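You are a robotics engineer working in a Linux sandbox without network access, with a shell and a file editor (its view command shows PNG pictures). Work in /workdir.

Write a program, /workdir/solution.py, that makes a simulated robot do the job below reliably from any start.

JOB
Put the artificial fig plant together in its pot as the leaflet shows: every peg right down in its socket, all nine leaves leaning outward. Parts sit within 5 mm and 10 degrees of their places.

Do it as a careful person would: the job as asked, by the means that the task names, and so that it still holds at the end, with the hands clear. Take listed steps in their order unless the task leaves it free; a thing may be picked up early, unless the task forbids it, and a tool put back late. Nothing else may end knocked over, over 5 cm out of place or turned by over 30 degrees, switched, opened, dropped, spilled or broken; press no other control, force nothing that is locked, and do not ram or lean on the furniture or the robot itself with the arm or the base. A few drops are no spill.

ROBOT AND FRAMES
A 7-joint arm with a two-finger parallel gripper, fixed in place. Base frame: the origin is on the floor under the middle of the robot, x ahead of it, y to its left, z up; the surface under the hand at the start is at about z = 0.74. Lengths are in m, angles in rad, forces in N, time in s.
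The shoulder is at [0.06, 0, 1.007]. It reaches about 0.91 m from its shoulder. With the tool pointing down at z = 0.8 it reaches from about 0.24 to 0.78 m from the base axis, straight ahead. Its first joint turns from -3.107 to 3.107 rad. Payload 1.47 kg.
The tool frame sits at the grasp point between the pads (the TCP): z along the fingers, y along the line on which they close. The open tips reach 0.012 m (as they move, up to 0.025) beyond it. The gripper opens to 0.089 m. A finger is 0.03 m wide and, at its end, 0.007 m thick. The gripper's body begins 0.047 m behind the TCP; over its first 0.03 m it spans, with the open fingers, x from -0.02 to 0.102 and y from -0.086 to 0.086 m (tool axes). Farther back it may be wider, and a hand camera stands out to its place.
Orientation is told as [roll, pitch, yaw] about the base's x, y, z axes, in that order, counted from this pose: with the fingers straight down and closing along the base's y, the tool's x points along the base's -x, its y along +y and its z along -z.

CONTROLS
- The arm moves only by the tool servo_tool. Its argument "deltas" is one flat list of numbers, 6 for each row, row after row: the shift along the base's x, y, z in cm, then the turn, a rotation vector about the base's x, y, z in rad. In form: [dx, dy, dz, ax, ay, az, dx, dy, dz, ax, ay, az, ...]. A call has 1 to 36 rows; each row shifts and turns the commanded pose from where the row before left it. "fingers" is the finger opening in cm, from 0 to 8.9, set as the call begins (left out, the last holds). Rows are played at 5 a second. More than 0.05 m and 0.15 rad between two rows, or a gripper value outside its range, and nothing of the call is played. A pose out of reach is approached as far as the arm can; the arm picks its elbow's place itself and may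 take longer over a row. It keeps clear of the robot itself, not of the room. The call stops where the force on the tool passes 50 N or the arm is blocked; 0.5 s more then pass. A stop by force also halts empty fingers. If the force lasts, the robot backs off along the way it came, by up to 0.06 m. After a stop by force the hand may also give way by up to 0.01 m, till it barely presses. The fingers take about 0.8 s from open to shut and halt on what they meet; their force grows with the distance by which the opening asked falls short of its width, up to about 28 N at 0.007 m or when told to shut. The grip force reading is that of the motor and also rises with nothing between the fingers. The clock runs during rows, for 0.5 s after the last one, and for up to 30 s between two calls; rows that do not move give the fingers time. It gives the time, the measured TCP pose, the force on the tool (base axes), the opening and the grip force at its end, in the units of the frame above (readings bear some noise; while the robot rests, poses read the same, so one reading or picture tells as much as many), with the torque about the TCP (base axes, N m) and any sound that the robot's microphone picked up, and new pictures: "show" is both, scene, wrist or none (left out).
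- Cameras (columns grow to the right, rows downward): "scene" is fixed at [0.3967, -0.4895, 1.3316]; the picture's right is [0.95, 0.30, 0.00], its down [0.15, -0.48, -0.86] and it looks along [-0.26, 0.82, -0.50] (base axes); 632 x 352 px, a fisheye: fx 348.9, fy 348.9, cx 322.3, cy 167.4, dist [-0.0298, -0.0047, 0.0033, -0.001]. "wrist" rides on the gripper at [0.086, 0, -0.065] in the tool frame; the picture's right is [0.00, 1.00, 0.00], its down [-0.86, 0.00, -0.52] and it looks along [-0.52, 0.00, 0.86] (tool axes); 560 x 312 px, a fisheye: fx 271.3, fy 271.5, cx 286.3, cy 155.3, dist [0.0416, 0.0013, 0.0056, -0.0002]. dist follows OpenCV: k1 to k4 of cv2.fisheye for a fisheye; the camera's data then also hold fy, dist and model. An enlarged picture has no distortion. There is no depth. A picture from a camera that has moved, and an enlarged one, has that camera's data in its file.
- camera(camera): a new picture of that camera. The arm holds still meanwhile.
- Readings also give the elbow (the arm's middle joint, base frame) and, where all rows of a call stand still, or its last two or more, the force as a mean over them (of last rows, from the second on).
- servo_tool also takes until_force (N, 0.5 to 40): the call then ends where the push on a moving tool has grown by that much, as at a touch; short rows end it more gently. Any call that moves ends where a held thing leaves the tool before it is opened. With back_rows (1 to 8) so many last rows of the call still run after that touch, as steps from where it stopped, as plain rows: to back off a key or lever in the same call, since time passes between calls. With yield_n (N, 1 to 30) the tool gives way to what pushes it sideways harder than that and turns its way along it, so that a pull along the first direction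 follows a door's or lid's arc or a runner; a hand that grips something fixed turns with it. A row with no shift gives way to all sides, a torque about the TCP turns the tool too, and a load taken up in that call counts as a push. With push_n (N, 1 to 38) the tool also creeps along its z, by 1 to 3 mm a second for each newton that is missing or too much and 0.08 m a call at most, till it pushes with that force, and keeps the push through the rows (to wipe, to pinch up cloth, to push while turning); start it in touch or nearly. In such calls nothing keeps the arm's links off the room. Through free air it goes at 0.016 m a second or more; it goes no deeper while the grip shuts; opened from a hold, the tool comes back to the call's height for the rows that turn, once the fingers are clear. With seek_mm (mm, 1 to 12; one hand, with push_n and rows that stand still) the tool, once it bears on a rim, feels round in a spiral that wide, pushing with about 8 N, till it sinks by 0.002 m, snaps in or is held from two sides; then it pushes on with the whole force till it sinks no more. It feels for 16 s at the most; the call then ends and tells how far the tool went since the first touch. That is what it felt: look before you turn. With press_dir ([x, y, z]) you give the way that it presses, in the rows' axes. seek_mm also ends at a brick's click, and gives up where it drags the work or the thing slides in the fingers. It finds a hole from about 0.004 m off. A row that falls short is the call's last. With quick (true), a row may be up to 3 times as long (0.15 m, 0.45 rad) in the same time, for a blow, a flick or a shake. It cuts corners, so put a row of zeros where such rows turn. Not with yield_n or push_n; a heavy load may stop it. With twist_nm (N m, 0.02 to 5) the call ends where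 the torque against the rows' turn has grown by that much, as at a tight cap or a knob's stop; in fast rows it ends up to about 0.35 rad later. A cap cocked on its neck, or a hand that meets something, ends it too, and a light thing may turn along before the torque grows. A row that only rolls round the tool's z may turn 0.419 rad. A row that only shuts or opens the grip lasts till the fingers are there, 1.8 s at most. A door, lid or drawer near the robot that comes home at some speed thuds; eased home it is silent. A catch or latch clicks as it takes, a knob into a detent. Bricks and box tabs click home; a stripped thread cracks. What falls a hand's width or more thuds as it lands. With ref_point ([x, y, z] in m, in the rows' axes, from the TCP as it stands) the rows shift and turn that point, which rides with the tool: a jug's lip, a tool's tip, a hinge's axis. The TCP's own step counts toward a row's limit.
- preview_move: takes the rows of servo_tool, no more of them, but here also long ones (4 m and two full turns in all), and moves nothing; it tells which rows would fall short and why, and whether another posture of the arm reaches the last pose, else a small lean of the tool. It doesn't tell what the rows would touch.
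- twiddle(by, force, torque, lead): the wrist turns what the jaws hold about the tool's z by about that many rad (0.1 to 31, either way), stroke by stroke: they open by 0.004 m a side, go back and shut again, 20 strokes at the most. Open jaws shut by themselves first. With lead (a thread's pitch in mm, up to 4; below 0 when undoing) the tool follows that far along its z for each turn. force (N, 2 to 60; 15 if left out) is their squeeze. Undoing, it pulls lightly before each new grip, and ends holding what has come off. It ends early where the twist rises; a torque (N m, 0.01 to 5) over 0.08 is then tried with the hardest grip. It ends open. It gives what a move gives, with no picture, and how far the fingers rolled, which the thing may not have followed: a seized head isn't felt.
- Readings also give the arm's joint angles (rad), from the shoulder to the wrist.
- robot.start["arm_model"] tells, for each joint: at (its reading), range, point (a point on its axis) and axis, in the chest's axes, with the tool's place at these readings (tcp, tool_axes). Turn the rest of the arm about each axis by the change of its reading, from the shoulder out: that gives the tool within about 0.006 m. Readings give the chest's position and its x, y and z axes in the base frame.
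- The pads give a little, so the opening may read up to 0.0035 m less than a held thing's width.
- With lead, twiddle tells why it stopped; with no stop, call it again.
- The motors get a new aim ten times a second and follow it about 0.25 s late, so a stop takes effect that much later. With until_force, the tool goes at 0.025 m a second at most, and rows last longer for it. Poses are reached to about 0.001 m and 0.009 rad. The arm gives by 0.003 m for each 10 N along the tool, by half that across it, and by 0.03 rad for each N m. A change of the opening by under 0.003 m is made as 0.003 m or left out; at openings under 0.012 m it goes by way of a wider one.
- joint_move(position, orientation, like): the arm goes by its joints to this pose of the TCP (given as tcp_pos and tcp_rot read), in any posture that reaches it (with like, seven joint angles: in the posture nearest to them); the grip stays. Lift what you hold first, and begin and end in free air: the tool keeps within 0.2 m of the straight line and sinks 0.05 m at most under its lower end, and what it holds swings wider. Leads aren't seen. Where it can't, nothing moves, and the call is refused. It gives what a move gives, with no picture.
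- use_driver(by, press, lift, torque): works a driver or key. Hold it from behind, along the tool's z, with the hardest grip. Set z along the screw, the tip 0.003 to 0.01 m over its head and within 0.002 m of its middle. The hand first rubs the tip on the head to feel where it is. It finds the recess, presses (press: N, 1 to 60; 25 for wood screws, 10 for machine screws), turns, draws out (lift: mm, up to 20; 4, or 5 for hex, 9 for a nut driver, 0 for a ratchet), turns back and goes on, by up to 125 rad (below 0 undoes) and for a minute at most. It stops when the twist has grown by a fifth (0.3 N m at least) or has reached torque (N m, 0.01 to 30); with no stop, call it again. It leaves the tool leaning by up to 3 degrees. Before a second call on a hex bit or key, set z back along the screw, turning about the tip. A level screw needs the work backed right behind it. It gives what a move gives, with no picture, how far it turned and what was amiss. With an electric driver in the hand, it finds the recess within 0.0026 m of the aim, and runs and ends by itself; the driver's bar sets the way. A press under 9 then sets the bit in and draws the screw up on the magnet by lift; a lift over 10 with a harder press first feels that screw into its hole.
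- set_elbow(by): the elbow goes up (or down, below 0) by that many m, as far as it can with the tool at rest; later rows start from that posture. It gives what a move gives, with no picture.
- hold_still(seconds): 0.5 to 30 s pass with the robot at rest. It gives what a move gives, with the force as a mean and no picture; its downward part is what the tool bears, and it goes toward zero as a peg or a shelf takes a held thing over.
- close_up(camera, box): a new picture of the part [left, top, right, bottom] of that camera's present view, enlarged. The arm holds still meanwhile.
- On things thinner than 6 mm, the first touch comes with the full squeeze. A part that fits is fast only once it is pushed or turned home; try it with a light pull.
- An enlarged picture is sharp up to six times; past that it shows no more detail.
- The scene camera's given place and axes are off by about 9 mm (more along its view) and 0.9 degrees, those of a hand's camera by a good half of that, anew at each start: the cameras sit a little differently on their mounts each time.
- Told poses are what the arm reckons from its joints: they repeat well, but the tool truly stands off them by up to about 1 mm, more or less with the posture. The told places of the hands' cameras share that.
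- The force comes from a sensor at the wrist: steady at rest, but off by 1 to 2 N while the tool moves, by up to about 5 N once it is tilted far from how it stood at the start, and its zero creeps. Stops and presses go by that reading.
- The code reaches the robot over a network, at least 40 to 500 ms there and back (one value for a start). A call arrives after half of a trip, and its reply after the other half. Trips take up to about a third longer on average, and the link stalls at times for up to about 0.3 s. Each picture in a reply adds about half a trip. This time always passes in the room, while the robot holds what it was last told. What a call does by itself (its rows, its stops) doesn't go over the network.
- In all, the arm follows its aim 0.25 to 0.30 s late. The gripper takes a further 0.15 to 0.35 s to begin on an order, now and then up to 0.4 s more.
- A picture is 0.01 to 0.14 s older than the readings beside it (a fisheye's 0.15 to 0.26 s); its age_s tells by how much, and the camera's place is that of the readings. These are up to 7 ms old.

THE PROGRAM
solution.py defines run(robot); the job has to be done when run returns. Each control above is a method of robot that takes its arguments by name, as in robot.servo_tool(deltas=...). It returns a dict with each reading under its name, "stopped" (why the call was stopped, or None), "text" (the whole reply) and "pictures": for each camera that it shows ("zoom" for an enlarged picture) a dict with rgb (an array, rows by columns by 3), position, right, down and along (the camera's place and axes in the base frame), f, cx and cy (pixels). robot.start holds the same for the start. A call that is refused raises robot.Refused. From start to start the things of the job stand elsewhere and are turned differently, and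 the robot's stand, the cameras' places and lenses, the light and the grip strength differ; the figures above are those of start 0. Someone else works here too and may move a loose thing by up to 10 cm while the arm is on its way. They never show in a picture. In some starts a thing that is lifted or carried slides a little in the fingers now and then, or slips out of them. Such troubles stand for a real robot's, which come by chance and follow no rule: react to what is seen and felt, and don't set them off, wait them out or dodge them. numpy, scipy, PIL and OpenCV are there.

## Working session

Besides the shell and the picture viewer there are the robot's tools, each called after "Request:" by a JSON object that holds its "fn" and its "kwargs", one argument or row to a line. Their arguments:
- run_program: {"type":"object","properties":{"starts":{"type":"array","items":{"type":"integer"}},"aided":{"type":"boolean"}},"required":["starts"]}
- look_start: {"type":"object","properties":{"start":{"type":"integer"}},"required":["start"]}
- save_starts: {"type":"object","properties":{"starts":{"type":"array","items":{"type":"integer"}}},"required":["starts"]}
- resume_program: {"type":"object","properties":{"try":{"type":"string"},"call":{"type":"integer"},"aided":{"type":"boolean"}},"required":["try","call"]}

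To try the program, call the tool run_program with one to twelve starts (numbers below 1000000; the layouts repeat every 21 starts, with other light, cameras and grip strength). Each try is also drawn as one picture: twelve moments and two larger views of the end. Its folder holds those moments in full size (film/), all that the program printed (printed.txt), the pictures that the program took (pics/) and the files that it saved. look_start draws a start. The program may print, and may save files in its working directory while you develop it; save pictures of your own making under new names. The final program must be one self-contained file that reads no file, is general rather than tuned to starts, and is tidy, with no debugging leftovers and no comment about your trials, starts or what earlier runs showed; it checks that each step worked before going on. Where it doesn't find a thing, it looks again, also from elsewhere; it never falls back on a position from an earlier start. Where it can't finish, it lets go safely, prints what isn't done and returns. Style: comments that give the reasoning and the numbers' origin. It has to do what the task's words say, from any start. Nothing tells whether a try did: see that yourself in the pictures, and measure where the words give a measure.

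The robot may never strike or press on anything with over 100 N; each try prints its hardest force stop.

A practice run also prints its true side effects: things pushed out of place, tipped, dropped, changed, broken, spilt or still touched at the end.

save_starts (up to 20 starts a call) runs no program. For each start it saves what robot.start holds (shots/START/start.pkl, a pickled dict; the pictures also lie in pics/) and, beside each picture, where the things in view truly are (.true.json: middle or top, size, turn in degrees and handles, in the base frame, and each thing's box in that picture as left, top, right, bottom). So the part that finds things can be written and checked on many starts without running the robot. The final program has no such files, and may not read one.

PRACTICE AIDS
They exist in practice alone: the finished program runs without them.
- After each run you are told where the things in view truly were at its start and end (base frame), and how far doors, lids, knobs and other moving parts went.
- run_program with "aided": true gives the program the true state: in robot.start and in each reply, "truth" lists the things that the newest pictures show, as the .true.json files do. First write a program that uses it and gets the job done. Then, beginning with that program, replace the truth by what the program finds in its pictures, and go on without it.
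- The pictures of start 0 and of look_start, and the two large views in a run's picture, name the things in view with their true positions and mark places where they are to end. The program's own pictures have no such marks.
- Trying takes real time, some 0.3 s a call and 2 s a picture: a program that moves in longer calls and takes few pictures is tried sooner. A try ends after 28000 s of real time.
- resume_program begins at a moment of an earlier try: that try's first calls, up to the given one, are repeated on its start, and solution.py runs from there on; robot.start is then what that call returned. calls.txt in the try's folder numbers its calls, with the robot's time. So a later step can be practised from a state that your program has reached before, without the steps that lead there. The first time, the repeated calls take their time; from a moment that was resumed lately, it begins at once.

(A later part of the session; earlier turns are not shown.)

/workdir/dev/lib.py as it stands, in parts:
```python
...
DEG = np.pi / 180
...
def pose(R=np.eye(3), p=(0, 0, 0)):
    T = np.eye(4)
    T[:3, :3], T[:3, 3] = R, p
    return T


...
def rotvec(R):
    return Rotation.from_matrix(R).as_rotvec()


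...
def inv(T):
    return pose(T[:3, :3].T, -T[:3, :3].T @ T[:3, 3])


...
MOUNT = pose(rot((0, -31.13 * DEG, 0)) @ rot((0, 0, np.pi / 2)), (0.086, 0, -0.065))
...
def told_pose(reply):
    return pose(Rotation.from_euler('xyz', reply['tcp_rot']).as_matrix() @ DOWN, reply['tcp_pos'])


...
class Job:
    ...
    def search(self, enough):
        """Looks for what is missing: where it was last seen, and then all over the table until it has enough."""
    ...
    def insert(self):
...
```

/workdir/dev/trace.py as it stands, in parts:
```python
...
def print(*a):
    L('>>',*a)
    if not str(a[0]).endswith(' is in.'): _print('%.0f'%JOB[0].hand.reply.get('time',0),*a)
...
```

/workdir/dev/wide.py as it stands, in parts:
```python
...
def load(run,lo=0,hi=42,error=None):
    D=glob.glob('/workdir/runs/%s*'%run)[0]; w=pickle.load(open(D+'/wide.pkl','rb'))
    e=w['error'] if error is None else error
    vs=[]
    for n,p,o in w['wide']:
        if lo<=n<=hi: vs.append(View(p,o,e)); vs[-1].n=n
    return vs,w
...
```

```bash
cd /workdir; for s in 111 106 110; do echo == $s; grep  " @" runs/034_start$s/log.txt | head -9 | cut -c1-130; done; python - <<'E'
import sys,glob,json,pickle; sys.path.insert(0,'dev')
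from lib import *
for d in sorted(glob.glob('runs/03[0-4]*')):
    try: st=pickle.load(open(d+'/start0.pkl','rb'))
    except Exception: continue
    p=json.load(open(d+'/pics/000_wrist.json')); T=told_pose(st); R=np.array([p['right'],p['down'],p['along']]).T
    M=inv(T)@pose(R,p['position']); print(d[5:],(M[:3,3]*1000).round(1),(rotvec(M[:3,:3]@MOUNT[:3,:3].T)/DEG).round(2),p['f'])
E
```

```text
== 111
   5.0 #5     @ reset
== 106
   6.7 #5     @ reset
   8.8 #8     @ [-1.25, 0.75, 0.28] aim [-1.26, 0.76, 0.28]
  10.9 #11     @ [-1.87, 1.46, 0.44] aim [-0.62, 0.71, 0.15]
  14.1 #15     @ reset
  16.2 #18     @ [-1.29, 0.97, -0.45] aim [-1.29, 0.97, -0.45]
  23.7 #23     @ reset
== 110
   9.3 #5     @ reset
  11.6 #8     @ [0.56, 0.03, 0.36] aim [0.56, 0.03, 0.36]
  13.8 #11     @ [0.31, -0.15, 0.29] aim [-0.24, -0.19, -0.07]
  17.1 #15     @ reset
  19.4 #18     @ [-0.04, -0.06, -0.32] aim [-0.04, -0.06, -0.31]
  21.7 #21     @ [-0.44, -0.02, -0.23] aim [-0.4, 0.05, 0.08]
  29.6 #26     @ reset
  32.0 #29     @ [-0.5, 0.69, -0.13] aim [-0.5, 0.69, -0.13]
  34.5 #32     @ [-0.38, -0.13, -0.02] aim [0.11, -0.81, 0.11]
030_start64 [ 85.4   0.1 -65.3] [0.02 0.05 0.04] 271.3
030_start66 [ 86.    1.4 -64.8] [ 0.   -0.02 -0.02] 271.3
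030_start67 [ 86.8  -1.2 -65. ] [ 0.    0.03 -0.04] 271.3
030_start68 [ 87.3   1.  -64.6] [0.03 0.03 0.1 ] 271.3
030_start69 [ 87.3   0.7 -64.9] [-0.03  0.01  0.02] 271.3
030_start72 [ 87.    0.2 -64.7] [-0.03 -0.04 -0.01] 271.3
030_start73 [ 86.9  -0.6 -64.8] [ 0.05 -0.05 -0.04] 271.3
030_start75 [ 87.1  -0.3 -65. ] [-0.01  0.11  0.04] 271.3
030_start76 [ 85.2  -0.2 -64.6] [-0.03 -0.01 -0.12] 271.3
030_start78 [ 85.3  -0.7 -64.9] [ 0.02 -0.02 -0.14] 271.3
030_start80 [ 85.3  -0.1 -65.3] [-0.07 -0.    0.13] 271.3
030_start81 [ 85.   -0.2 -65. ] [ 0.01 -0.04  0.05] 271.3
031_start66 [ 86.    1.4 -64.8] [ 0.   -0.02 -0.02] 271.3
031_start68 [ 87.3   1.  -64.6] [0.03 0.03 0.1 ] 271.3
031_start72 [ 87.    0.2 -64.7] [-0.03 -0.04 -0.01] 271.3
031_start78 [ 85.3  -0.7 -64.9] [ 0.02 -0.02 -0.14] 271.3
031_start84 [ 87.   -0.4 -65. ] [ 0.04  0.01 -0.07] 271.3
031_start85 [ 85.6   0.3 -64.7] [ 0.07  0.   -0.02] 271.3
031_start86 [ 86.   -1.1 -64.7] [-0.02 -0.08 -0.05] 271.3
031_start88 [ 87.3   0.3 -64.9] [0.02 0.04 0.06] 271.3
031_start90 [ 85.3   0.2 -64.8] [ 0.01  0.05 -0.05] 271.3
031_start91 [ 85.4  -0.4 -65. ] [ 0.07  0.   -0.04] 271.3
031_start92 [ 88.9   0.  -63.8] [-0.07 -0.06 -0.08] 271.3
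031_start95 [ 86.3  -0.6 -65.1] [ 0.  -0.   0.1] 271.3
032_start100 [ 86.9   1.  -64.6] [ 0.05 -0.06  0.05] 271.3
032_start101 [ 86.4  -1.  -64.9] [ 0.03 -0.04 -0.01] 271.3
032_start102 [ 87.   -0.5 -64.9] [-0.03 -0.14  0.06] 271.3
032_start103 [ 86.3  -0.9 -64.8] [ 0.01 -0.01 -0.1 ] 271.3
032_start78 [ 85.3  -0.7 -64.9] [ 0.02 -0.02 -0.14] 271.3
032_start96 [ 86.7  -1.  -64.9] [-0.02 -0.    0.04] 271.3
032_start97 [ 86.2   0.6 -65. ] [-0.07  0.05 -0.  ] 271.3
032_start98 [ 85.5   0.7 -65. ] [-0.   -0.08  0.01] 271.3
034_start106 [ 87.8  -0.1 -63.7] [ 0.01 -0.04  0.01] 271.3
034_start110 [ 87.2   0.2 -64.8] [-0.01 -0.01 -0.11] 271.3
034_start111 [ 82.8  -0.4 -57.5] [ 0.    0.09 -0.07] 271.3
```

```bash
cd /workdir; cat > tmp/b1.py <<'E'
import sys,glob,json,pickle,re; sys.path.insert(0,'dev')
from lib import *
for run in sys.argv[1:]:
    d=glob.glob('runs/%s*'%run)[0]; P=None; out=[]; pics=sorted(f for f in glob.glob(d+'/pics/*.json') if not f.split('/')[-1].startswith('000') and 'true' not in f); k=0
    for l in open(d+'/log.txt'):
        m=re.search(r' p (\[.*?\]) F',l)
        if m: P=np.array(eval(m[1]))
        if ' @ ' in l and k<len(pics):
            p=json.load(open(pics[k])); k+=1; R=np.array([p['right'],p['down'],p['along']]).T
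            T=pose(R,p['position'])@inv(MOUNT); e=T[:3,3]-P; out.append(np.r_[e,T[:3,:3].T@e]*1000)
    out=np.array(out); print(run,len(out),len(pics),'base mean',out[:,:3].mean(0).round(2),'sd',out[:,:3].std(0).round(2),'tool mean',out[:,3:].mean(0).round(2),'sd',out[:,3:].std(0).round(2))
E
python tmp/b1.py 034_start111 034_start106 034_start110 031_start92 032_start78 032_start100 032_start96 032_start97 032_start98 032_start101; cat runs/034_start111/pics/000_wrist.json; python - <<'E'
import pickle
st=pickle.load(open('/workdir/runs/034_start111/start0.pkl','rb')); print(st)
E
```

```text
034_start111 1 1 base mean [-0.13  0.23 -8.4 ] sd [0. 0. 0.] tool mean [-2.8   0.21  7.93] sd [0. 0. 0.]
034_start106 6 6 base mean [-0.3 -1.8 -0.7] sd [2.16 1.2  0.14] tool mean [ 2.51 -0.56  1.6 ] sd [0.59 0.58 0.28]
034_start110 40 40 base mean [-0.96  0.11 -0.01] sd [0.24 0.28 0.15] tool mean [0.56 0.35 0.12] sd [0.53 0.57 0.17]
031_start92 164 164 base mean [-0.87  0.08 -1.  ] sd [1.41 1.09 0.46] tool mean [1.86 0.04 0.96] sd [0.65 0.55 0.25]
032_start78 245 245 base mean [ 0.9  -0.43 -0.  ] sd [0.25 0.3  0.22] tool mean [0.18 0.26 0.03] sd [0.68 0.74 0.28]
032_start100 269 269 base mean [-0.52  0.93  0.03] sd [0.29 0.27 0.23] tool mean [ 0.39  0.05 -0.01] sd [0.66 0.8  0.35]
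032_start96 331 331 base mean [-0.4  -0.75 -0.06] sd [123.86 450.07 131.27] tool mean [-65.85  -1.63 -18.57] sd [247.38 377.04 164.65]
032_start97 271 271 base mean [ 0.2   0.8  -0.07] sd [0.25 0.29 0.21] tool mean [0.27 0.07 0.14] sd [0.61 0.59 0.26]
032_start98 214 214 base mean [ 0.64  0.69 -0.04] sd [0.28 0.25 0.18] tool mean [0.21 0.11 0.1 ] sd [0.64 0.72 0.28]
032_start101 232 232 base mean [-0.14 -1.14  0.01] sd [0.3  0.26 0.2 ] tool mean [ 0.4  -0.04  0.07] sd [0.78 0.81 0.3 ]
{"position": [0.2011, -0.3453, 1.1341], "right": [0.0008, 1.0, 0.002], "down": [0.8568, -0.0017, 0.5157], "along": [0.5157, 0.0013, -0.8568], "f": 271.3, "cx": 286.3, "cy": 155.3, "fy": 271.5, "dist": [0.0416, 0.0013, 0.0056, -0.0002], "model": "fisheye", "age_s": 0.187}{'stopped': None, 'time': 0.0, 'tcp_pos': [0.2839, -0.345, 1.0766], 'tcp_rot': [0.002, 0.0, -0.002], 'wrist_force': [0.0, 0.0, 0.0], 'moment': [0.0, 0.0, 0.0], 'width': 0.0887, 'grip_force': 0.1, 'joint angles': [-0.995, -0.229, -0.002, 1.967, 0.002, 1.405, 2.149], 'elbow': [0.052, 0.0131, 1.3039], 'chest position': [0.0, 0.0, 1.0069], 'chest axes': [[1.0, 0.0, 0.0], [0.0, 1.0, 0.0], [0.0, 0.0, 1.0]], 'arm_model': {'at': [-0.99414, -0.22794, -0.00157, 1.96629, 0.00105, 1.40482, 2.1478], 'range': [[-3.05433, 3.05433], [-2.02458, 2.05949], [-3.05433, 3.05433], [-0.05236, 3.15905], [-3.05433, 3.05433], [-1.65806, 3.10669], [-3.05433, 3.05433]], 'point': [[0.06, 0.0, 0.0], [0.06, 0.0, 0.0], [0.0239, 0.0555, 0.2854], [0.0517, 0.0126, 0.2973], [0.2424, -0.2816, 0.3166], [0.2424, -0.2816, 0.3166], [0.2838, -0.3452, 0.2194]], 'axis': [[0.0, 0.0, 1.0], [0.8383, 0.5452, 0.0], [-0.1232, 0.1895, 0.9741], [0.8391, 0.544, 0.0003], [0.5364, -0.8273, -0.1668], [0.8392, 0.5438, 0.0014], [0.0002, 0.0022, -1.0]], 'slides': [False, False, False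, False, False, False, False], 'tcp': [0.2838, -0.3449, 0.0696], 'tool_axes': [[-1.0, 0.0021, -0.0002], [0.0021, 1.0, 0.0022], [0.0002, 0.0022, -1.0]]}}
```

```bash
cd /workdir; awk '{printf "%s:%s ",$1,substr($4,1,5)}' runs/033_start110/calls.txt; echo; python - <<'E'
import glob,json,numpy as np
for f in sorted(glob.glob('runs/033_start110/pics/*wrist.json')):
    p=json.load(open(f)); c=np.array(p['position']); print(f[-14:-11],c,round(np.degrees(np.arctan2(c[1],c[0]-0.06))),round(np.hypot(c[1],c[0]-.06),3))
E
grep -v "truth" runs/034_start110/log.txt | grep -v " @" | sed -n 20,42p | cut -c1-200
```

```text
1:servo 2:joint 3:previ 4:servo 5:camer 6:previ 7:servo 8:camer 9:previ 10:servo 11:camer 12:joint 13:previ 14:servo 15:camer 16:previ 17:servo 18:camer 19:previ 20:servo 21:camer 22:joint 23:joint 24:previ 25:servo 26:camer 27:previ 28:servo 29:camer 30:previ 31:servo 32:camer 33:joint 34:previ 35:servo 36:camer 37:previ 38:servo 39:camer 40:joint 41:previ 42:servo 43:camer 44:previ 45:servo 46:camer 47:joint 48:previ 49:servo 50:camer 51:previ 52:servo 53:camer 54:joint 55:previ 56:servo 57:camer 58:previ 59:servo 60:camer 61:camer 62:camer 63:camer 64:camer 65:joint 66:servo 67:servo 
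000 [0.1582 0.3555 1.0958] 75 0.369
006 [0.274  0.313  1.0898] 56 0.379
009 [0.3577 0.2363 1.0902] 38 0.38
013 [0.4137 0.1395 1.0901] 22 0.38
017 [0.438  0.0303 1.0904] 5 0.379
021 [ 0.4311 -0.0826  1.0893] -13 0.38
024 [ 0.3899 -0.1865  1.0901] -29 0.379
030 [ 0.5563 -0.2798  1.1296] -29 0.57
034 [ 0.615  -0.1232  1.1307] -13 0.569
037 [0.6287 0.0447 1.1299] 4 0.57
042 [0.5886 0.2097 1.1303] 22 0.569
045 [0.5059 0.3553 1.1295] 39 0.57
050 [0.3811 0.4709 1.1303] 56 0.57
053 [0.2313 0.5423 1.1296] 72 0.569
058 [0.0633 0.5706 1.1302] 90 0.571
061 [-0.1016  0.5458  1.1295] 106 0.569
066 [-0.2566  0.4752  1.13  ] 124 0.571
070 [-0.3793  0.3625  1.1297] 140 0.57
072 [-0.3793  0.3625  1.1298] 140 0.57
074 [-0.3793  0.3625  1.1297] 140 0.57
076 [-0.3793  0.3625  1.1297] 140 0.57
078 [-0.3793  0.3625  1.1297] 140 0.57
  44.1 #42    servo 3 {} p [0.4316, 0.4361, 1.0406] F [0.1, 0.2, 0.1] w 0.0   q [0.69, 0.39, 0.06, 1.34, 0.3, 1.49, -1.83]
  46.3 #45    servo 7 {} p [0.2897, 0.5245, 1.0396] F [0.4, 0.3, 0.0] w 0.0   q [0.87, 0.4, 0.21, 1.34, 0.24, 1.49, -1.8]
  48.8 #47    joint 0 {} p [0.1245, 0.5699, 1.0408] F [-0.3, 0.5, 0.1] w 0.0   q [1.27, 0.4, 0.07, 1.33, 0.3, 1.5, -1.83] like [-0.04, 0.01, 0.05, -0.01, -0.02, 0.0, 0.02]
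  50.4 #49    servo 3 {} p [0.1246, 0.57, 1.0406] F [0.2, 0.0, 0.0] w 0.0   q [1.27, 0.4, 0.07, 1.33, 0.3, 1.5, -1.83]
  51.8 #52    servo 7 {} p [-0.0434, 0.5632, 1.0397] F [0.2, 0.1, 0.1] w 0.0   q [1.44, 0.4, 0.24, 1.34, 0.24, 1.48, -1.8]
  54.3 #54    joint 0 {} p [-0.204, 0.5091, 1.0394] F [0.2, 0.2, 0.1] w 0.0   q [1.86, 0.4, 0.08, 1.33, 0.3, 1.5, -1.83] like [-0.05, 0.01, 0.07, -0.0, -0.02, -0.0, 0.01]
  56.7 #56    servo 3 {} p [-0.2054, 0.5078, 1.0408] F [0.4, 0.3, 0.1] w 0.0   q [1.86, 0.4, 0.08, 1.33, 0.3, 1.5, -1.83]
  58.9 #59    servo 7 {} p [-0.3401, 0.4089, 1.0402] F [0.1, 0.1, 0.2] w 0.0   q [1.71, 0.46, 0.69, 1.35, 0.04, 1.46, -1.68]
  61.8 #60    REFUSED joint_move it found no way there; nothing moved {'position': [-0.3324324179217686, 0.2776329496907649, 1.007397068653726], 'orientation': [0.1173023757207301, -0.1062050633448985
  61.8 #61    REFUSED joint_move it found no way there; nothing moved {'position': [-0.28708895010158475, 0.332585123155899, 1.0074000737910833], 'orientation': [0.11731358837044553, -0.10621113825925
  61.8 #62    REFUSED joint_move it found no way there; nothing moved {'position': [-0.23411898639089657, 0.38023296659278916, 1.0074038807181398], 'orientation': [0.11732797174621207, -0.106215502490
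  61.8 #63    REFUSED joint_move it found no way there; nothing moved {'position': [-0.17468549194389132, 0.4195298746391699, 1.0074081572119968], 'orientation': [0.11734426957675348, -0.1062177747641
  61.8 #65    joint 0 {} p [-0.1098, 0.4489, 1.0073] F [0.0, 0.4, 0.1] w 0.0   q [1.66, 0.11, 0.34, 1.78, -0.14, 1.38, 0.17] like [-0.01, -0.01, 0.01, 0.01, 0.0, -0.01, -0.0]
  66.8 #66    joint 0 {} p [0.1168, 0.3803, 1.0004] F [0.3, 0.6, -0.1] w 0.0   q [1.51, -0.23, 0.09, 2.19, -0.3, 1.3, 2.0] like [-0.11, -0.0, 0.1, -0.0, 0.02, -0.0, -0.02]
  69.8 #68    servo 3 {} p [0.1166, 0.3805, 1.0005] F [0.3, 0.6, -0.1] w 0.0   q [1.51, -0.23, 0.09, 2.19, -0.3, 1.3, 2.0]
  71.2 #69    fit pot r2.0 a 0.96 [0.96, 0.97, 0.96, 0.94] [0.11, 0.07, -0.57, 0.08, 0.01, 0.56]
  71.2 #69    fit holder r2.0 a 0.77 [0.67, 0.86, 0.82, 0.7] [-0.17, 0.01, 0.22, 0.11, -0.0, 0.04]
  71.2 #69    fit holder r2.0 a 0.85 [0.94, 0.84, 0.73, 0.82] [-0.23, 0.12, -0.01, 0.08, -0.05, 0.02]
  71.2 #69   things pot [0.445 0.411 0.784] 0; holder [0.589 0.217 0.752] 0; holder [0.116 0.675 0.751] 0; leaflet [0.709 0.535 0.875] 0; large leaf [0.346 0.562 0.743] 41; small leaf [0.628 0.181 0.7
  71.2 #69   camera [-1.68, -5.07, -3.15, -0.11, -0.09, 0.15] table 0.7400
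  71.2 #69 GAUGE
  71.2 #70    servo 1 {'fingers': 3.0} p [0.1165, 0.3807, 1.0005] F [0.2, 0.5, 0.0] w 0.0299   q [1.51, -0.23, 0.09, 2.2, -0.3, 1.3, 2.0]
  85.1 #71    joint 0 {} p [0.2618, 0.4285, 0.9744] F [0.0, 0.0, 0.0] w 0.0299   q [1.28, 0.11, -0.06, 1.87, -0.21, 1.3, 2.25] like [0.1, -0.0, -0.1, 0.0, 0.01, -0.0, -0.0]
```

```bash
cd /workdir; cat > solution.py <<'E'
def run(robot):
    print(robot.start['text'][:900])
E
python - <<'E'
import pickle,glob
st=pickle.load(open(glob.glob('/workdir/shots/*/start.pkl')[0],'rb')); print(st['text'][:700])
E
cat > tmp/b2.py <<'E'
import sys,glob,json,pickle,re; sys.path.insert(0,'dev')
from lib import *
for run in sys.argv[1:]:
    d=glob.glob('runs/%s*'%run)[0]; P=None; A=[]; b=[]; pics=sorted(f for f in glob.glob(d+'/pics/*.json') if not f.split('/')[-1].startswith('000') and 'true' not in f); k=0
    for l in open(d+'/log.txt'):
        m=re.search(r' p (\[.*?\]) F',l)
        if m: P=np.array(eval(m[1]))
        if ' @ ' in l and k<min(len(pics),150):
            p=json.load(open(pics[k])); k+=1; R=np.array([p['right'],p['down'],p['along']]).T@MOUNT[:3,:3].T
            A.append(np.c_[R,np.eye(3)[:,:2]]); b.append(p['position']-P)
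    o=[]
    for n in (22,150):
        x,res=np.linalg.lstsq(np.concatenate(A[:n]),np.concatenate(b[:n]),rcond=None)[:2]; o+=[(x*1000).round(2),(np.sqrt(res/3/len(A[:n]))*1000).round(2)]
    print(run,*o)
E
python tmp/b2.py 034_start110 031_start92 031_start68 032_start78 032_start100 032_start97 032_start98 032_start101; grep camera runs/031_start{92,68}/log.txt
```

```text
time: 0.0
tcp_pos: [0.3356, 0.4108, 1.045]
tcp_rot: [0.0, 0.0, 0.002]
wrist_force: [0.0, 0.0, 0.0]
moment: [0.0, 0.0, 0.0]
width: 0.0887
grip_force: 0.1
joint angles: [0.958, 0.052, 0.021, 1.756, -0.002, 1.335, -2.162]
elbow: [0.0981, 0.0559, 1.297]
chest position: [-0.0001, 0.0, 1.0069]
chest axes: [[1.0, 0.0004, 0.0], [-0.0004, 1.0, 0.0], [0.0, 0.0, 1.0]]
034_start110 [ 8.635e+01  3.000e-02 -6.495e+01 -8.200e-01  1.800e-01] [0.14] [ 8.634e+01  4.000e-02 -6.492e+01 -8.300e-01  2.000e-01] [0.14]
031_start92 [ 8.787e+01 -3.000e-02 -6.402e+01 -7.900e-01  1.200e-01] [0.15] [ 8.783e+01  2.000e-02 -6.402e+01 -8.300e-01  1.100e-01] [0.17]
031_start68 [ 86.35  -0.1  -64.96  -0.67   0.91] [0.14] [ 86.31  -0.09 -64.95  -0.65   0.89] [0.17]
032_start78 [ 86.34   0.1  -64.95   0.93  -0.47] [0.19] [ 86.28   0.12 -64.95   0.91  -0.52] [0.17]
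032_start100 [ 86.38  -0.   -65.05  -0.5    0.87] [0.15] [ 86.31   0.   -65.    -0.51   0.93] [0.18]
032_start97 [ 86.38   0.11 -64.93   0.13   0.87] [0.16] [ 86.29   0.11 -64.91   0.21   0.8 ] [0.17]
032_start98 [ 8.64e+01 -3.00e-02 -6.49e+01  5.80e-01  6.80e-01] [0.14] [ 86.3    0.   -64.95   0.67   0.69] [0.17]
032_start101 [ 8.646e+01  6.000e-02 -6.497e+01 -1.500e-01 -1.180e+00] [0.14] [ 8.631e+01  4.000e-02 -6.496e+01 -1.000e-01 -1.130e+00] [0.17]
runs/031_start92/log.txt:  98.4 #84   camera [4.83, 5.38, -1.85, -0.33, 0.39, -0.13] table 0.7400
runs/031_start92/log.txt: 140.3 #102   camera [5.1, 3.58, -1.67, -1.1, 0.21, -0.04] table 0.7404
runs/031_start68/log.txt: 115.1 #89   camera [-0.9, -1.09, 18.52, -0.27, 0.24, -0.55] table 0.7400
runs/031_start68/log.txt: 159.0 #108   camera [-0.89, -1.4, 18.25, -0.36, 0.17, -0.48] table 0.7407
```

Request:
{"fn": "resume_program", "kwargs": {
  "try": "033_start110",
  "call": 65
}}

```text
start 110: the program ran to its end; ended at 66 s after 0 calls; force stops 0; side effects: none; picture: runs/035_start110/film.png
truly, at the start (base frame, m): white plant pot middle [0.445, 0.411, 0.784], turned -30.0 degrees; gravel bed middle [0.305, 0.322, 0.748], turned 8.0 degrees; long trunk piece middle [-0.054, 0.586, 0.782], turned 112.0 degrees; large plastic leaf middle [0.347, 0.562, 0.744], turned 157.0 degrees; large plastic leaf middle [0.192, 0.75, 0.797], turned 45.0 degrees; large plastic leaf middle [0.129, 0.812, 0.797], turned 45.0 degrees; medium trunk piece middle [0.059, 0.438, 0.777], turned 97.0 degrees; medium plastic leaf middle [0.604, 0.337, 0.8], turned 42.0 degrees; medium plastic leaf middle [0.657, 0.277, 0.8], turned 42.0 degrees; medium plastic leaf middle [0.71, 0.218, 0.8], turned 42.0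 degrees; short trunk piece middle [0.014, 0.73, 0.778], turned -27.0 degrees; small plastic leaf middle [0.443, 0.26, 0.747], turned -7.0 degrees; small plastic leaf middle [0.485, 0.115, 0.745], turned -20.0 degrees; small plastic leaf middle [0.629, 0.18, 0.749], turned -53.0 degrees; plastic bud middle [0.599, 0.097, 0.784], turned -48.0 degrees; stem holder middle [0.117, 0.675, 0.753], turned -45.0 degrees
truly, at the end (base frame, m): white plant pot middle [0.445, 0.411, 0.784], turned -30.0 degrees; gravel bed middle [0.305, 0.322, 0.748], turned 8.0 degrees; long trunk piece middle [-0.054, 0.586, 0.782], turned 112.0 degrees; large plastic leaf middle [0.347, 0.562, 0.744], turned 157.0 degrees; large plastic leaf middle [0.192, 0.75, 0.797], turned 45.0 degrees; large plastic leaf middle [0.129, 0.812, 0.797], turned 45.0 degrees; medium trunk piece middle [0.059, 0.438, 0.777], turned 97.0 degrees; medium plastic leaf middle [0.604, 0.337, 0.8], turned 42.0 degrees; medium plastic leaf middle [0.657, 0.277, 0.8], turned 42.0 degrees; medium plastic leaf middle [0.71, 0.218, 0.8], turned 42.0 degrees; short trunk piece middle [0.014, 0.73, 0.778], turned -27.0 degrees; small plastic leaf middle [0.443, 0.26, 0.747], turned -7.0 degrees; small plastic leaf middle [0.485, 0.115, 0.745], turned -20.0 degrees; small plastic leaf middle [0.629, 0.18, 0.749], turned -53.0 degrees; plastic bud middle [0.599, 0.097, 0.784], turned -48.0 degrees; stem holder middle [0.117, 0.675, 0.753], turned -45.0 degrees
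time: 66.1
tcp_pos: [-0.1096, 0.4503, 1.0077]
tcp_rot: [0.117, -0.108, -1.283]
wrist_force: [0.1, 0.4, 0.2]
moment: [-0.06, 0.0, 0.0]
width: 0.0
grip_force: 22.1
joint angles: [1.656, 0.12, 0.346, 1.77, -0.143, 1.386, 0.171]
elbow: [0.035, 0.0819, 1.292]
chest position: [0.0001, 0.0, 1.007]
chest axes: [[1.0, 0.0, 0.0], [0.0, 1.0, 0.0], [0.0, 0.0, 1.0]]
```

View /workdir/runs/033_start109/film.png

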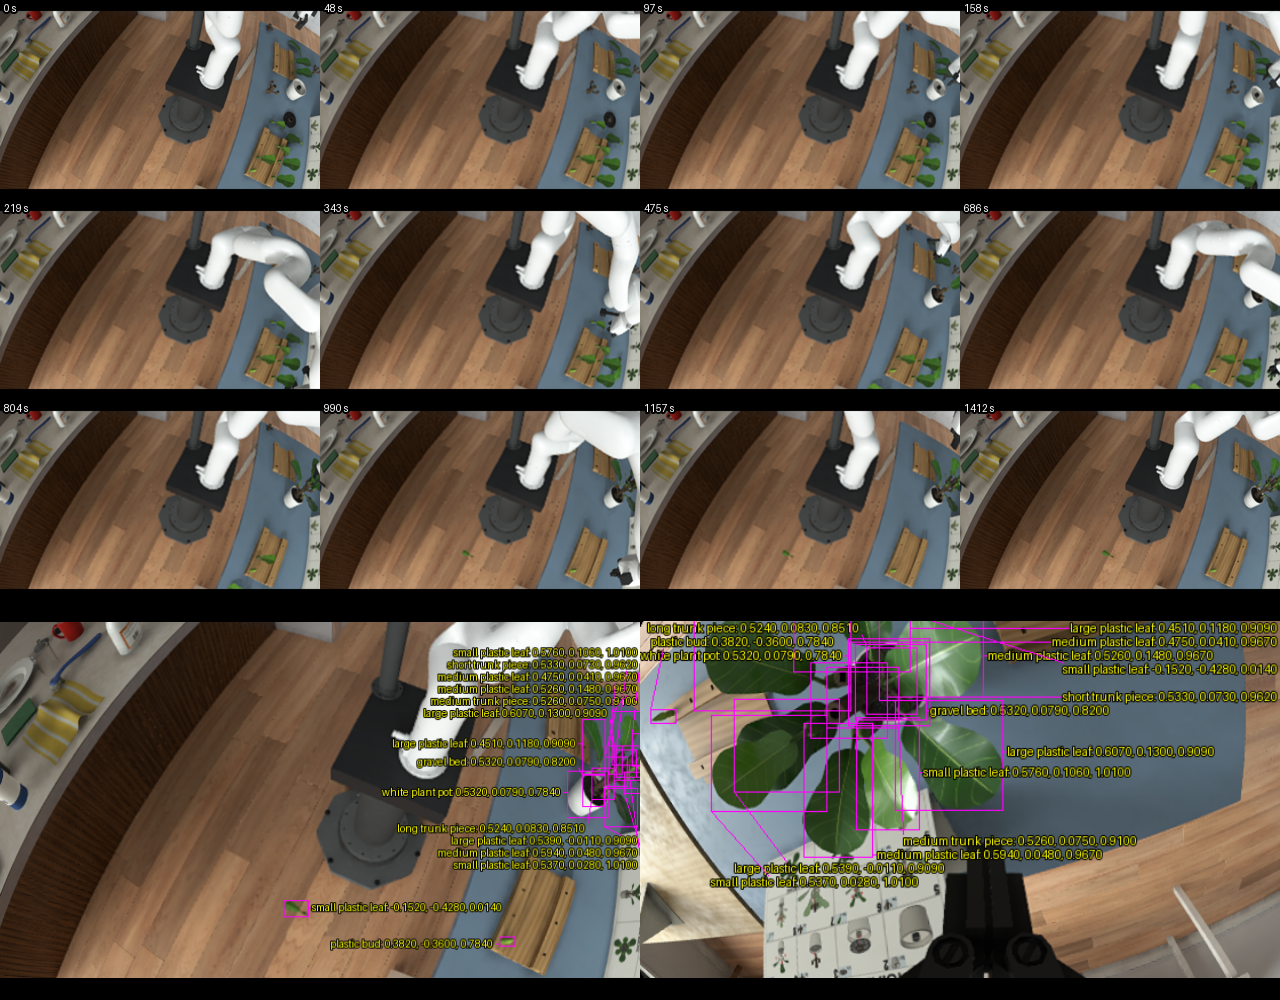

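```bash
cd /workdir; cat > tmp/b3.py <<'E'
import sys,glob,json,re; sys.path.insert(0,'dev')
from lib import *
d='runs/033_start109'
calls=[l.split() for l in open(d+'/calls.txt')]; pics=sorted(f for f in glob.glob(d+'/pics/*.json') if not f.split('/')[-1].startswith('000')); k=0
for c in calls:
    s=''
    if c[3] in('camera','close_up'):
        f=pics[k]; k+=1; p=json.load(open(f)); R=np.array([p['right'],p['down'],p['along']]).T; T=pose(R,p['position'])@inv(MOUNT); s='%s %s z %s'%(f.split('/')[-1][:-5],T[:3,3].round(3),T[:3,2].round(2))
    if 845<float(c[1])<960 and c[3]!='preview_move': print(c[0],c[1],c[3][:6],s,end='\n' if s else '; ')
E
python tmp/b3.py
```

```text
665 846.7 joint_ ; 667 848.5 servo_ ; 668 848.6 close_ 550_wrist [0.665 0.428 0.898] z [ 0.23  0.27 -0.93]
669 852.5 servo_ ; 670 852.6 close_ 551_zoom [0.665 0.428 0.899] z [ 0.23  0.27 -0.93]
671 854.4 servo_ ; 672 854.5 close_ 554_zoom [0.733 0.386 0.869] z [ 0.22  0.26 -0.94]
673 856.0 servo_ ; 674 856.2 close_ 556_zoom [0.742 0.394 0.84 ] z [ 0.22  0.26 -0.94]
675 857.7 servo_ ; 676 857.9 close_ 558_zoom [0.743 0.398 0.827] z [ 0.22  0.26 -0.94]
677 863.3 servo_ ; 678 863.4 close_ 560_zoom [0.744 0.398 0.826] z [ 0.23  0.26 -0.94]
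679 865.1 servo_ ; 680 868.0 servo_ ; 681 868.1 close_ 563_zoom [0.744 0.398 0.871] z [ 0.22  0.26 -0.94]
682 869.6 servo_ ; 683 872.9 joint_ ; 684 876.2 joint_ ; 686 878.6 servo_ ; 687 878.7 camera 568_zoom [0.533 0.085 1.05 ] z [ 0.03 -0.35 -0.94]
688 878.9 close_ 570_zoom [0.533 0.085 0.99 ] z [ 0.02 -0.35 -0.94]
690 880.9 servo_ ; 691 881.0 close_ 573_zoom [0.532 0.085 0.983] z [ 0.04 -0.35 -0.94]
692 883.5 servo_ ; 693 883.6 close_ 575_zoom [0.532 0.086 0.983] z [ 0.03 -0.35 -0.94]
694 885.5 servo_ ; 695 885.6 close_ 577_zoom [0.532 0.084 0.982] z [ 0.03 -0.34 -0.94]
696 887.0 servo_ ; 697 889.2 servo_ ; 698 889.3 close_ 579_zoom [0.532 0.085 0.96 ] z [ 0.03 -0.35 -0.94]
699 891.1 servo_ ; 700 892.5 joint_ ; 701 894.5 joint_ ; 703 896.6 servo_ ; 704 896.7 close_ 582_zoom [0.531 0.101 1.002] z [ 0.03 -0.35 -0.94]
705 899.5 servo_ ; 706 899.6 close_ 595_wrist [ 0.661 -0.298  0.896] z [-0.04 -0.1  -0.99]
707 901.4 servo_ ; 708 901.5 close_ 596_zoom [ 0.661 -0.298  0.896] z [-0.04 -0.1  -0.99]
709 905.8 servo_ ; 710 905.9 close_ 602_zoom [ 0.671 -0.257  0.818] z [ 0.    0.45 -0.89]
711 907.2 servo_ ; 712 910.1 servo_ ; 713 910.2 close_ 604_zoom [ 0.67  -0.243  0.79 ] z [ 0.    0.45 -0.89]
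714 911.5 servo_ ; 715 913.9 joint_ ; 716 916.4 joint_ ; 717 918.9 joint_ ; 719 921.4 servo_ ; 720 921.5 camera 606_zoom [ 0.67  -0.236  0.777] z [ 0.    0.45 -0.89]
721 921.7 close_ 608_zoom [ 0.671 -0.236  0.777] z [ 0.01  0.45 -0.89]
723 923.6 servo_ ; 724 923.7 close_ 612_zoom [ 0.67  -0.235  0.822] z [ 0.    0.45 -0.89]
725 926.3 servo_ ; 726 926.4 close_ 619_zoom [0.551 0.069 1.01 ] z [ 0.38 -0.19 -0.91]
727 928.3 servo_ ; 728 928.5 close_ 621_zoom [0.551 0.07  0.985] z [ 0.38 -0.19 -0.91]
729 929.8 servo_ ; 730 932.0 servo_ ; 731 932.1 close_ 623_zoom [0.551 0.071 0.977] z [ 0.38 -0.2  -0.9 ]
732 934.1 servo_ ; 733 935.4 joint_ ; 734 936.7 joint_ ; 735 938.0 joint_ ; 737 939.4 servo_ ; 738 939.5 close_ 626_zoom [0.552 0.071 0.959] z [ 0.38 -0.19 -0.9 ]
739 943.7 servo_ ; 740 943.8 close_ 629_zoom [0.535 0.079 1.   ] z [ 0.38 -0.19 -0.9 ]
741 945.6 servo_ ; 742 945.7 close_ 635_wrist [ 0.509 -0.199  0.874] z [ 0.11 -0.02 -0.99]
743 947.2 servo_ ; 744 947.3 close_ 636_zoom [ 0.509 -0.199  0.874] z [ 0.11 -0.02 -0.99]
745 951.9 servo_ ; 746 952.0 close_ 639_zoom [ 0.503 -0.279  0.841] z [ 0.12  0.   -0.99]
747 953.9 servo_ ; 748 956.7 servo_ ; 749 956.8 close_ 641_zoom [ 0.506 -0.279  0.811] z [ 0.13  0.01 -0.99]
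750 958.3 servo_ ; 751 959.8 joint_ ; 
```

```bash
cd /workdir; cat > tmp/b4.py <<'E'
import glob,re,numpy as np
for f in sorted(glob.glob('runs/0[23]*/log.txt')):
    L=open(f).read().split('\n')
    for i,l in enumerate(L):
        m=re.search(r'Setback: the (.*) slipped',l)
        if not m: continue
        name=m[1]; j=max(k for k in range(i) if 'PINCH' in L[k]) if any('PINCH' in x for x in L[:i]) else 0
        mv=[(x.split()[2][0],float(x.split()[0]),eval(re.search(r' p (\[.*?\])',x)[1])) for x in L[j:i] if re.search(r' (servo|joint) \d+ \{',x)]
        land=None
        for x in L[i:i+150]:
            t=re.search(r'truth (.*) (\[.*\]) (\d+)',x)
            if t and all(w in t[1] for w in name.split()): land=(eval(t[2]),t[3]); break
        print(f[5:-8],name,'n=%d'%len(mv),' '.join('%s%s'%(a,np.round(p,2).tolist()) for a,t,p in mv[-2:]).replace(', ',','),'dt %.1f'%(float(l.split()[0])-mv[-1][1]),'since pinch %.1f'%(float(l.split()[0])-mv[0][1]),'->',land)
E
python tmp/b4.py
```

```text
021_start42 small leaf n=3 s[0.3,0.43,0.82] s[0.4,0.36,1.09] dt 3.8 since pinch 7.9 -> ([0.414, -0.538, 0.792], '64')
021_start45 medium leaf n=2 s[0.64,-0.05,0.78] s[0.64,-0.05,0.82] dt 1.9 since pinch 3.4 -> ([0.662, -0.036, 0.789], '52')
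021_start46 gravel bed n=57 s[0.6,0.1,1.0] s[0.52,0.08,1.0] dt 3.2 since pinch 201.1 -> ([0.452, -0.002, 0.748], '180')
021_start47 small leaf n=3 s[0.45,0.12,0.82] s[0.49,0.07,0.82] dt 2.3 since pinch 5.9 -> None
023_start50 small leaf n=3 s[0.37,-0.2,0.83] s[0.44,-0.12,1.08] dt 4.7 since pinch 8.4 -> ([0.242, -0.113, 0.782], '71')
023_start55 small leaf n=4 s[0.32,0.55,1.03] s[0.16,0.58,1.03] dt 2.2 since pinch 17.0 -> ([0.483, 0.456, 1.06], '58')
026_start55 small leaf n=7 j[0.03,0.57,1.15] s[0.03,0.57,0.82] dt 2.9 since pinch 19.8 -> ([-0.369, 0.394, 0.014], '125')
030_start76 large leaf n=3 s[0.36,0.62,0.83] s[0.33,0.57,0.89] dt 1.6 since pinch 5.3 -> ([0.349, 0.542, 0.789], '43')
030_start76 large leaf n=2 s[0.32,0.65,0.78] s[0.32,0.65,0.83] dt 2.1 since pinch 3.7 -> ([0.369, 0.651, 0.789], '44')
030_start76 medium leaf n=3 s[0.0,0.54,0.82] s[0.0,0.54,0.89] dt 1.6 since pinch 5.3 -> ([0.047, 0.487, 0.789], '54')
030_start78 large leaf n=3 s[0.24,0.52,0.84] j[0.32,0.51,0.87] dt 2.9 since pinch 7.2 -> ([0.305, 0.508, 0.803], '54')
030_start80 large leaf n=3 s[0.58,0.04,0.84] s[0.58,0.04,1.03] dt 3.0 since pinch 7.5 -> ([0.844, 0.026, 0.767], '146')
030_start80 medium leaf n=3 s[0.59,-0.5,0.83] s[0.59,-0.5,1.01] dt 2.7 since pinch 7.3 -> ([0.617, -0.468, 0.806], '135')
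031_start72 large leaf n=3 s[0.45,0.43,0.83] s[0.45,0.43,0.96] dt 1.9 since pinch 6.7 -> ([0.341, 0.375, 0.79], '46')
031_start72 medium leaf n=4 s[0.52,-0.29,0.96] j[0.54,-0.17,1.0] dt 2.4 since pinch 9.1 -> None
031_start90 small leaf n=4 s[0.35,-0.25,0.89] j[0.38,-0.33,0.91] dt 1.7 since pinch 7.8 -> ([0.253, -0.241, 0.017], '130')
031_start95 gravel bed n=2 s[0.25,-0.29,0.77] s[0.25,-0.29,0.81] dt 1.5 since pinch 3.6 -> ([0.247, -0.286, 0.793], '0')
032_start100 large leaf n=2 s[0.55,0.55,0.78] s[0.55,0.55,0.82] dt 1.9 since pinch 4.1 -> ([0.609, 0.519, 0.789], '44')
032_start100 small leaf n=2 s[0.37,-0.47,0.77] s[0.37,-0.47,0.81] dt 1.7 since pinch 3.7 -> ([0.367, -0.331, 0.8], '125')
032_start96 medium leaf n=3 s[0.56,-0.24,0.82] s[0.56,-0.24,0.96] dt 3.3 since pinch 8.4 -> ([0.549, -0.332, 0.744], '53')
032_start96 small leaf n=3 s[0.39,-0.59,0.82] s[0.39,-0.59,0.96] dt 3.0 since pinch 8.4 -> ([0.39, -0.658, 0.799], '125')
032_start97 large leaf n=4 s[0.2,0.67,0.89] j[0.26,0.64,0.89] dt 2.7 since pinch 16.8 -> ([0.218, 0.688, 0.79], '41')
```

```bash
cd /workdir; cat runs/0[23]*/log.txt | grep -E " (servo|joint) [0-9]+ \{" | sed -E 's/.* w [0-9.]+ //; s/ q \[.*//; s/[0-9]+(\.[0-9]+)?/N/g' | sort | uniq -c | sort -rn | head -20; grep -h -B3 "stopped short" runs/0[23]*/log.txt | grep -v truth | cut -c1-220 | head -30; grep -h REFUSED runs/0[23]*/log.txt | cut -c1-130 | awk '{$1="";$2=""}1' | cut -c1-75 | sort | uniq -c | sort -rn | head; grep -c REFUSED runs/03[0-2]*/log.txt | grep -v ":0"; grep -c PREVIEW runs/03[0-2]*/log.txt | grep -v ":0"
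python - <<'E'
import re,glob,numpy as np
E=[]
for f in glob.glob('/workdir/runs/03[0-4]*/log.txt'):
    for l in open(f):
        m=re.search(r'joint 0.* like (\[.*\])',l)
        if m: E.append(np.abs(eval(m[1])))
E=np.array(E); print(len(E),np.percentile(E,[50,90,99,100],axis=0))
E
```

```text
  21940  
    603 stopped in row N: the force on the tool changed by as much  
    157 stopped in row N: the force on the tool changed by as much as was asked; the commanded pose now lies on the row's line, as far along as the tool got 
    100 stopped in row N: the force on the tool changed by as much a 
     13 stopped in row N: the held thing left the tool; the commande 
      4 the held thing left the tool; the commanded pose is now the  
      4 stopped in row N: the held thing left the tool; the commanded pose is now the measured one 
      1 stopped in row N: the held thing left the tool; the command 
 676.6 #367 TAKE small leaf [ 0.277 -0.348  0.749] tilt 62 True
 676.6 #368    servo 36 {'fingers': 2.03} p [0.3081, -0.3334, 1.1071] F [-0.6, 0.0, 0.2] w 0.0195  
 685.9 #369    servo 15 {'fingers': 2.03} p [0.1848, -0.2951, 0.9439] F [-0.4, 0.4, 0.2] w 0.0195  
 688.6 #369 >> Setback: the arm stopped short (None).
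 688.6 #369 TAKE small leaf [ 0.277 -0.348  0.749] tilt 62 True
 688.6 #370    servo 28 {'fingers': 2.03} p [0.1835, -0.2939, 0.9463] F [-0.4, 0.4, -0.1] w 0.0195  
 694.3 #370 >> Setback: the arm stopped short (None).
 694.3 #370 TAKE small leaf [ 0.277 -0.348  0.749] tilt 62 True
 694.3 #371    servo 32 {'fingers': 2.03} p [0.1839, -0.2939, 0.9441] F [-0.2, 0.2, 0.5] w 0.0195  
 700.8 #371 >> Setback: the arm stopped short (None).
 700.8 #371 TAKE small leaf [ 0.277 -0.348  0.749] tilt 62 True
 700.8 #372    servo 28 {'fingers': 2.03} p [0.1843, -0.2945, 0.945] F [-0.3, 0.2, 0.4] w 0.0195  
 706.4 #372 >> Setback: the arm stopped short (None).
 706.4 #372 TAKE small leaf [ 0.277 -0.348  0.749] tilt 62 True
 706.4 #373    servo 32 {'fingers': 2.03} p [0.1843, -0.2935, 0.9453] F [-0.4, 0.4, 0.4] w 0.0195  
 712.9 #373 >> Setback: the arm stopped short (None).
 712.9 #373 TAKE small leaf [ 0.277 -0.348  0.749] tilt 62 True
 712.9 #374    servo 32 {'fingers': 2.03} p [0.1844, -0.294, 0.9454] F [-0.3, 0.6, 0.1] w 0.0195  
 719.4 #374 >> Setback: the arm stopped short (None).
 719.4 #374 TAKE small leaf [ 0.277 -0.348  0.749] tilt 62 True
 719.4 #375    servo 32 {'fingers': 2.03} p [0.184, -0.2946, 0.9437] F [-0.4, 0.6, 0.3] w 0.0195  
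 725.9 #375 >> Setback: the arm stopped short (None).
 725.9 #375 TAKE small leaf [ 0.277 -0.348  0.749] tilt 62 True
 725.9 #376    servo 32 {'fingers': 2.03} p [0.1839, -0.2934, 0.9457] F [-0.3, 0.7, 0.1] w 0.0195  
 732.4 #376 >> Setback: the arm stopped short (None).
 732.4 #376 TAKE small leaf [ 0.277 -0.348  0.749] tilt 62 True
 732.4 #377    servo 32 {'fingers': 2.03} p [0.1836, -0.2947, 0.9457] F [-0.5, 0.3, 0.6] w 0.0195  
 738.9 #377 >> Setback: the arm stopped short (None).
 738.9 #377 TAKE small leaf [ 0.277 -0.348  0.749] tilt 62 True
 738.9 #378    servo 32 {'fingers': 2.03} p [0.1844, -0.2943, 0.944] F [-0.4, 0.5, 0.0] w 0.0195  
     44   REFUSED joint_move it found no way there; nothing moved {'position': [-0.
     17   REFUSED joint_move it found no way there; nothing moved {'position': [0.1
     10   REFUSED joint_move it found no way there; nothing moved {'position': [0.0
      4   REFUSED joint_move it found no way there; nothing moved {'position': [0.2
      3   REFUSED joint_move it found no way there; nothing moved {'position': [0.5
      2   REFUSED joint_move it found no way there; nothing moved {'position': [0.3
      1   REFUSED joint_move it found no way there; nothing moved {'position': [0.4
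runs/030_start64/log.txt:1
runs/030_start66/log.txt:36
runs/030_start68/log.txt:3
runs/030_start76/log.txt:4
runs/030_start78/log.txt:4
runs/030_start81/log.txt:3
runs/031_start66/log.txt:7
runs/031_start68/log.txt:7
runs/031_start78/log.txt:1
runs/031_start91/log.txt:1
runs/032_start102/log.txt:4
runs/032_start78/log.txt:1
runs/032_start97/log.txt:2
runs/030_start66/log.txt:1
3135 [[0.02   0.     0.02   0.     0.01   0.     0.01  ]
 [0.08   0.01   0.08   0.01   0.02   0.01   0.01  ]
 [0.25   0.01   0.25   0.02   0.0566 0.02   0.03  ]
 [0.72   0.19   0.71   0.25   0.15   0.21   1.23  ]]
```

```bash
cd /workdir; grep -n "MOUNT\|\.error\|\.told\b" src/*.py | cut -c1-150; grep -ln "\.error\|View(" dev/*.py tmp/top.py tmp/a1[0-4].py
```

```text
src/b_sight.py:6:MOUNT = pose(rot((0, -31.13 * DEG, 0)) @ rot((0, 0, np.pi / 2)), (0.086, 0, -0.065))
src/b_sight.py:19:        self.told = pose(u @ v, picture['position'])
src/b_sight.py:20:        self.tool = self.told @ inv(MOUNT)
src/b_sight.py:21:        self.T = self.told @ error
src/c_arm.py:98:        self.error = np.eye(4)
src/c_arm.py:99:        self.lens = View(robot.start['pictures']['wrist'], robot.start['width'], self.error)
src/c_arm.py:154:            X = apply(inv(self.T @ MOUNT @ self.error), np.atleast_2d(at))
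src/c_arm.py:160:        view = View(next(iter(reply['pictures'].values())), self.opening, self.error)
src/c_arm.py:167:        links = [(view, FINGER, lambda x, F=F: inv(MOUNT @ self.error @ twist(x[:6])) @ F, np.zeros((0, 3, 3)))
src/c_arm.py:170:            links += [(view, thing.shape, lambda x, told=view.told, T=thing.T, k=k:
src/c_arm.py:171:                       inv(told @ self.error @ twist(x[:6])) @ T @ twist(x[6 * k:6 * k + 6]), view.screen([]))
src/c_arm.py:177:        self.error = self.error @ twist(x[:6])
src/c_arm.py:181:            view.T, view.cover = view.told @ self.error, None
src/c_arm.py:189:            self.error = inv(MOUNT) @ shift(z=slide * MM) @ MOUNT
src/c_arm.py:190:            trials.append((self.calibrate([self.lens]) - 0.002 * abs(slide), self.error))
src/c_arm.py:191:        self.error = max(trials, key=lambda trial: trial[0])[1]
src/c_arm.py:199:    return pose(R, target - ray * distance - R @ MOUNT[:3, 3])
src/h_job.py:382:            sight = unit(apply(part.T, -UP * peg) - (self.hand.T @ MOUNT @ self.hand.error)[:3, 3])
dev/data.py
dev/lib.py
dev/off.py
dev/sv.py
dev/trace.py
dev/wide.py
tmp/a13.py
tmp/a14.py
```

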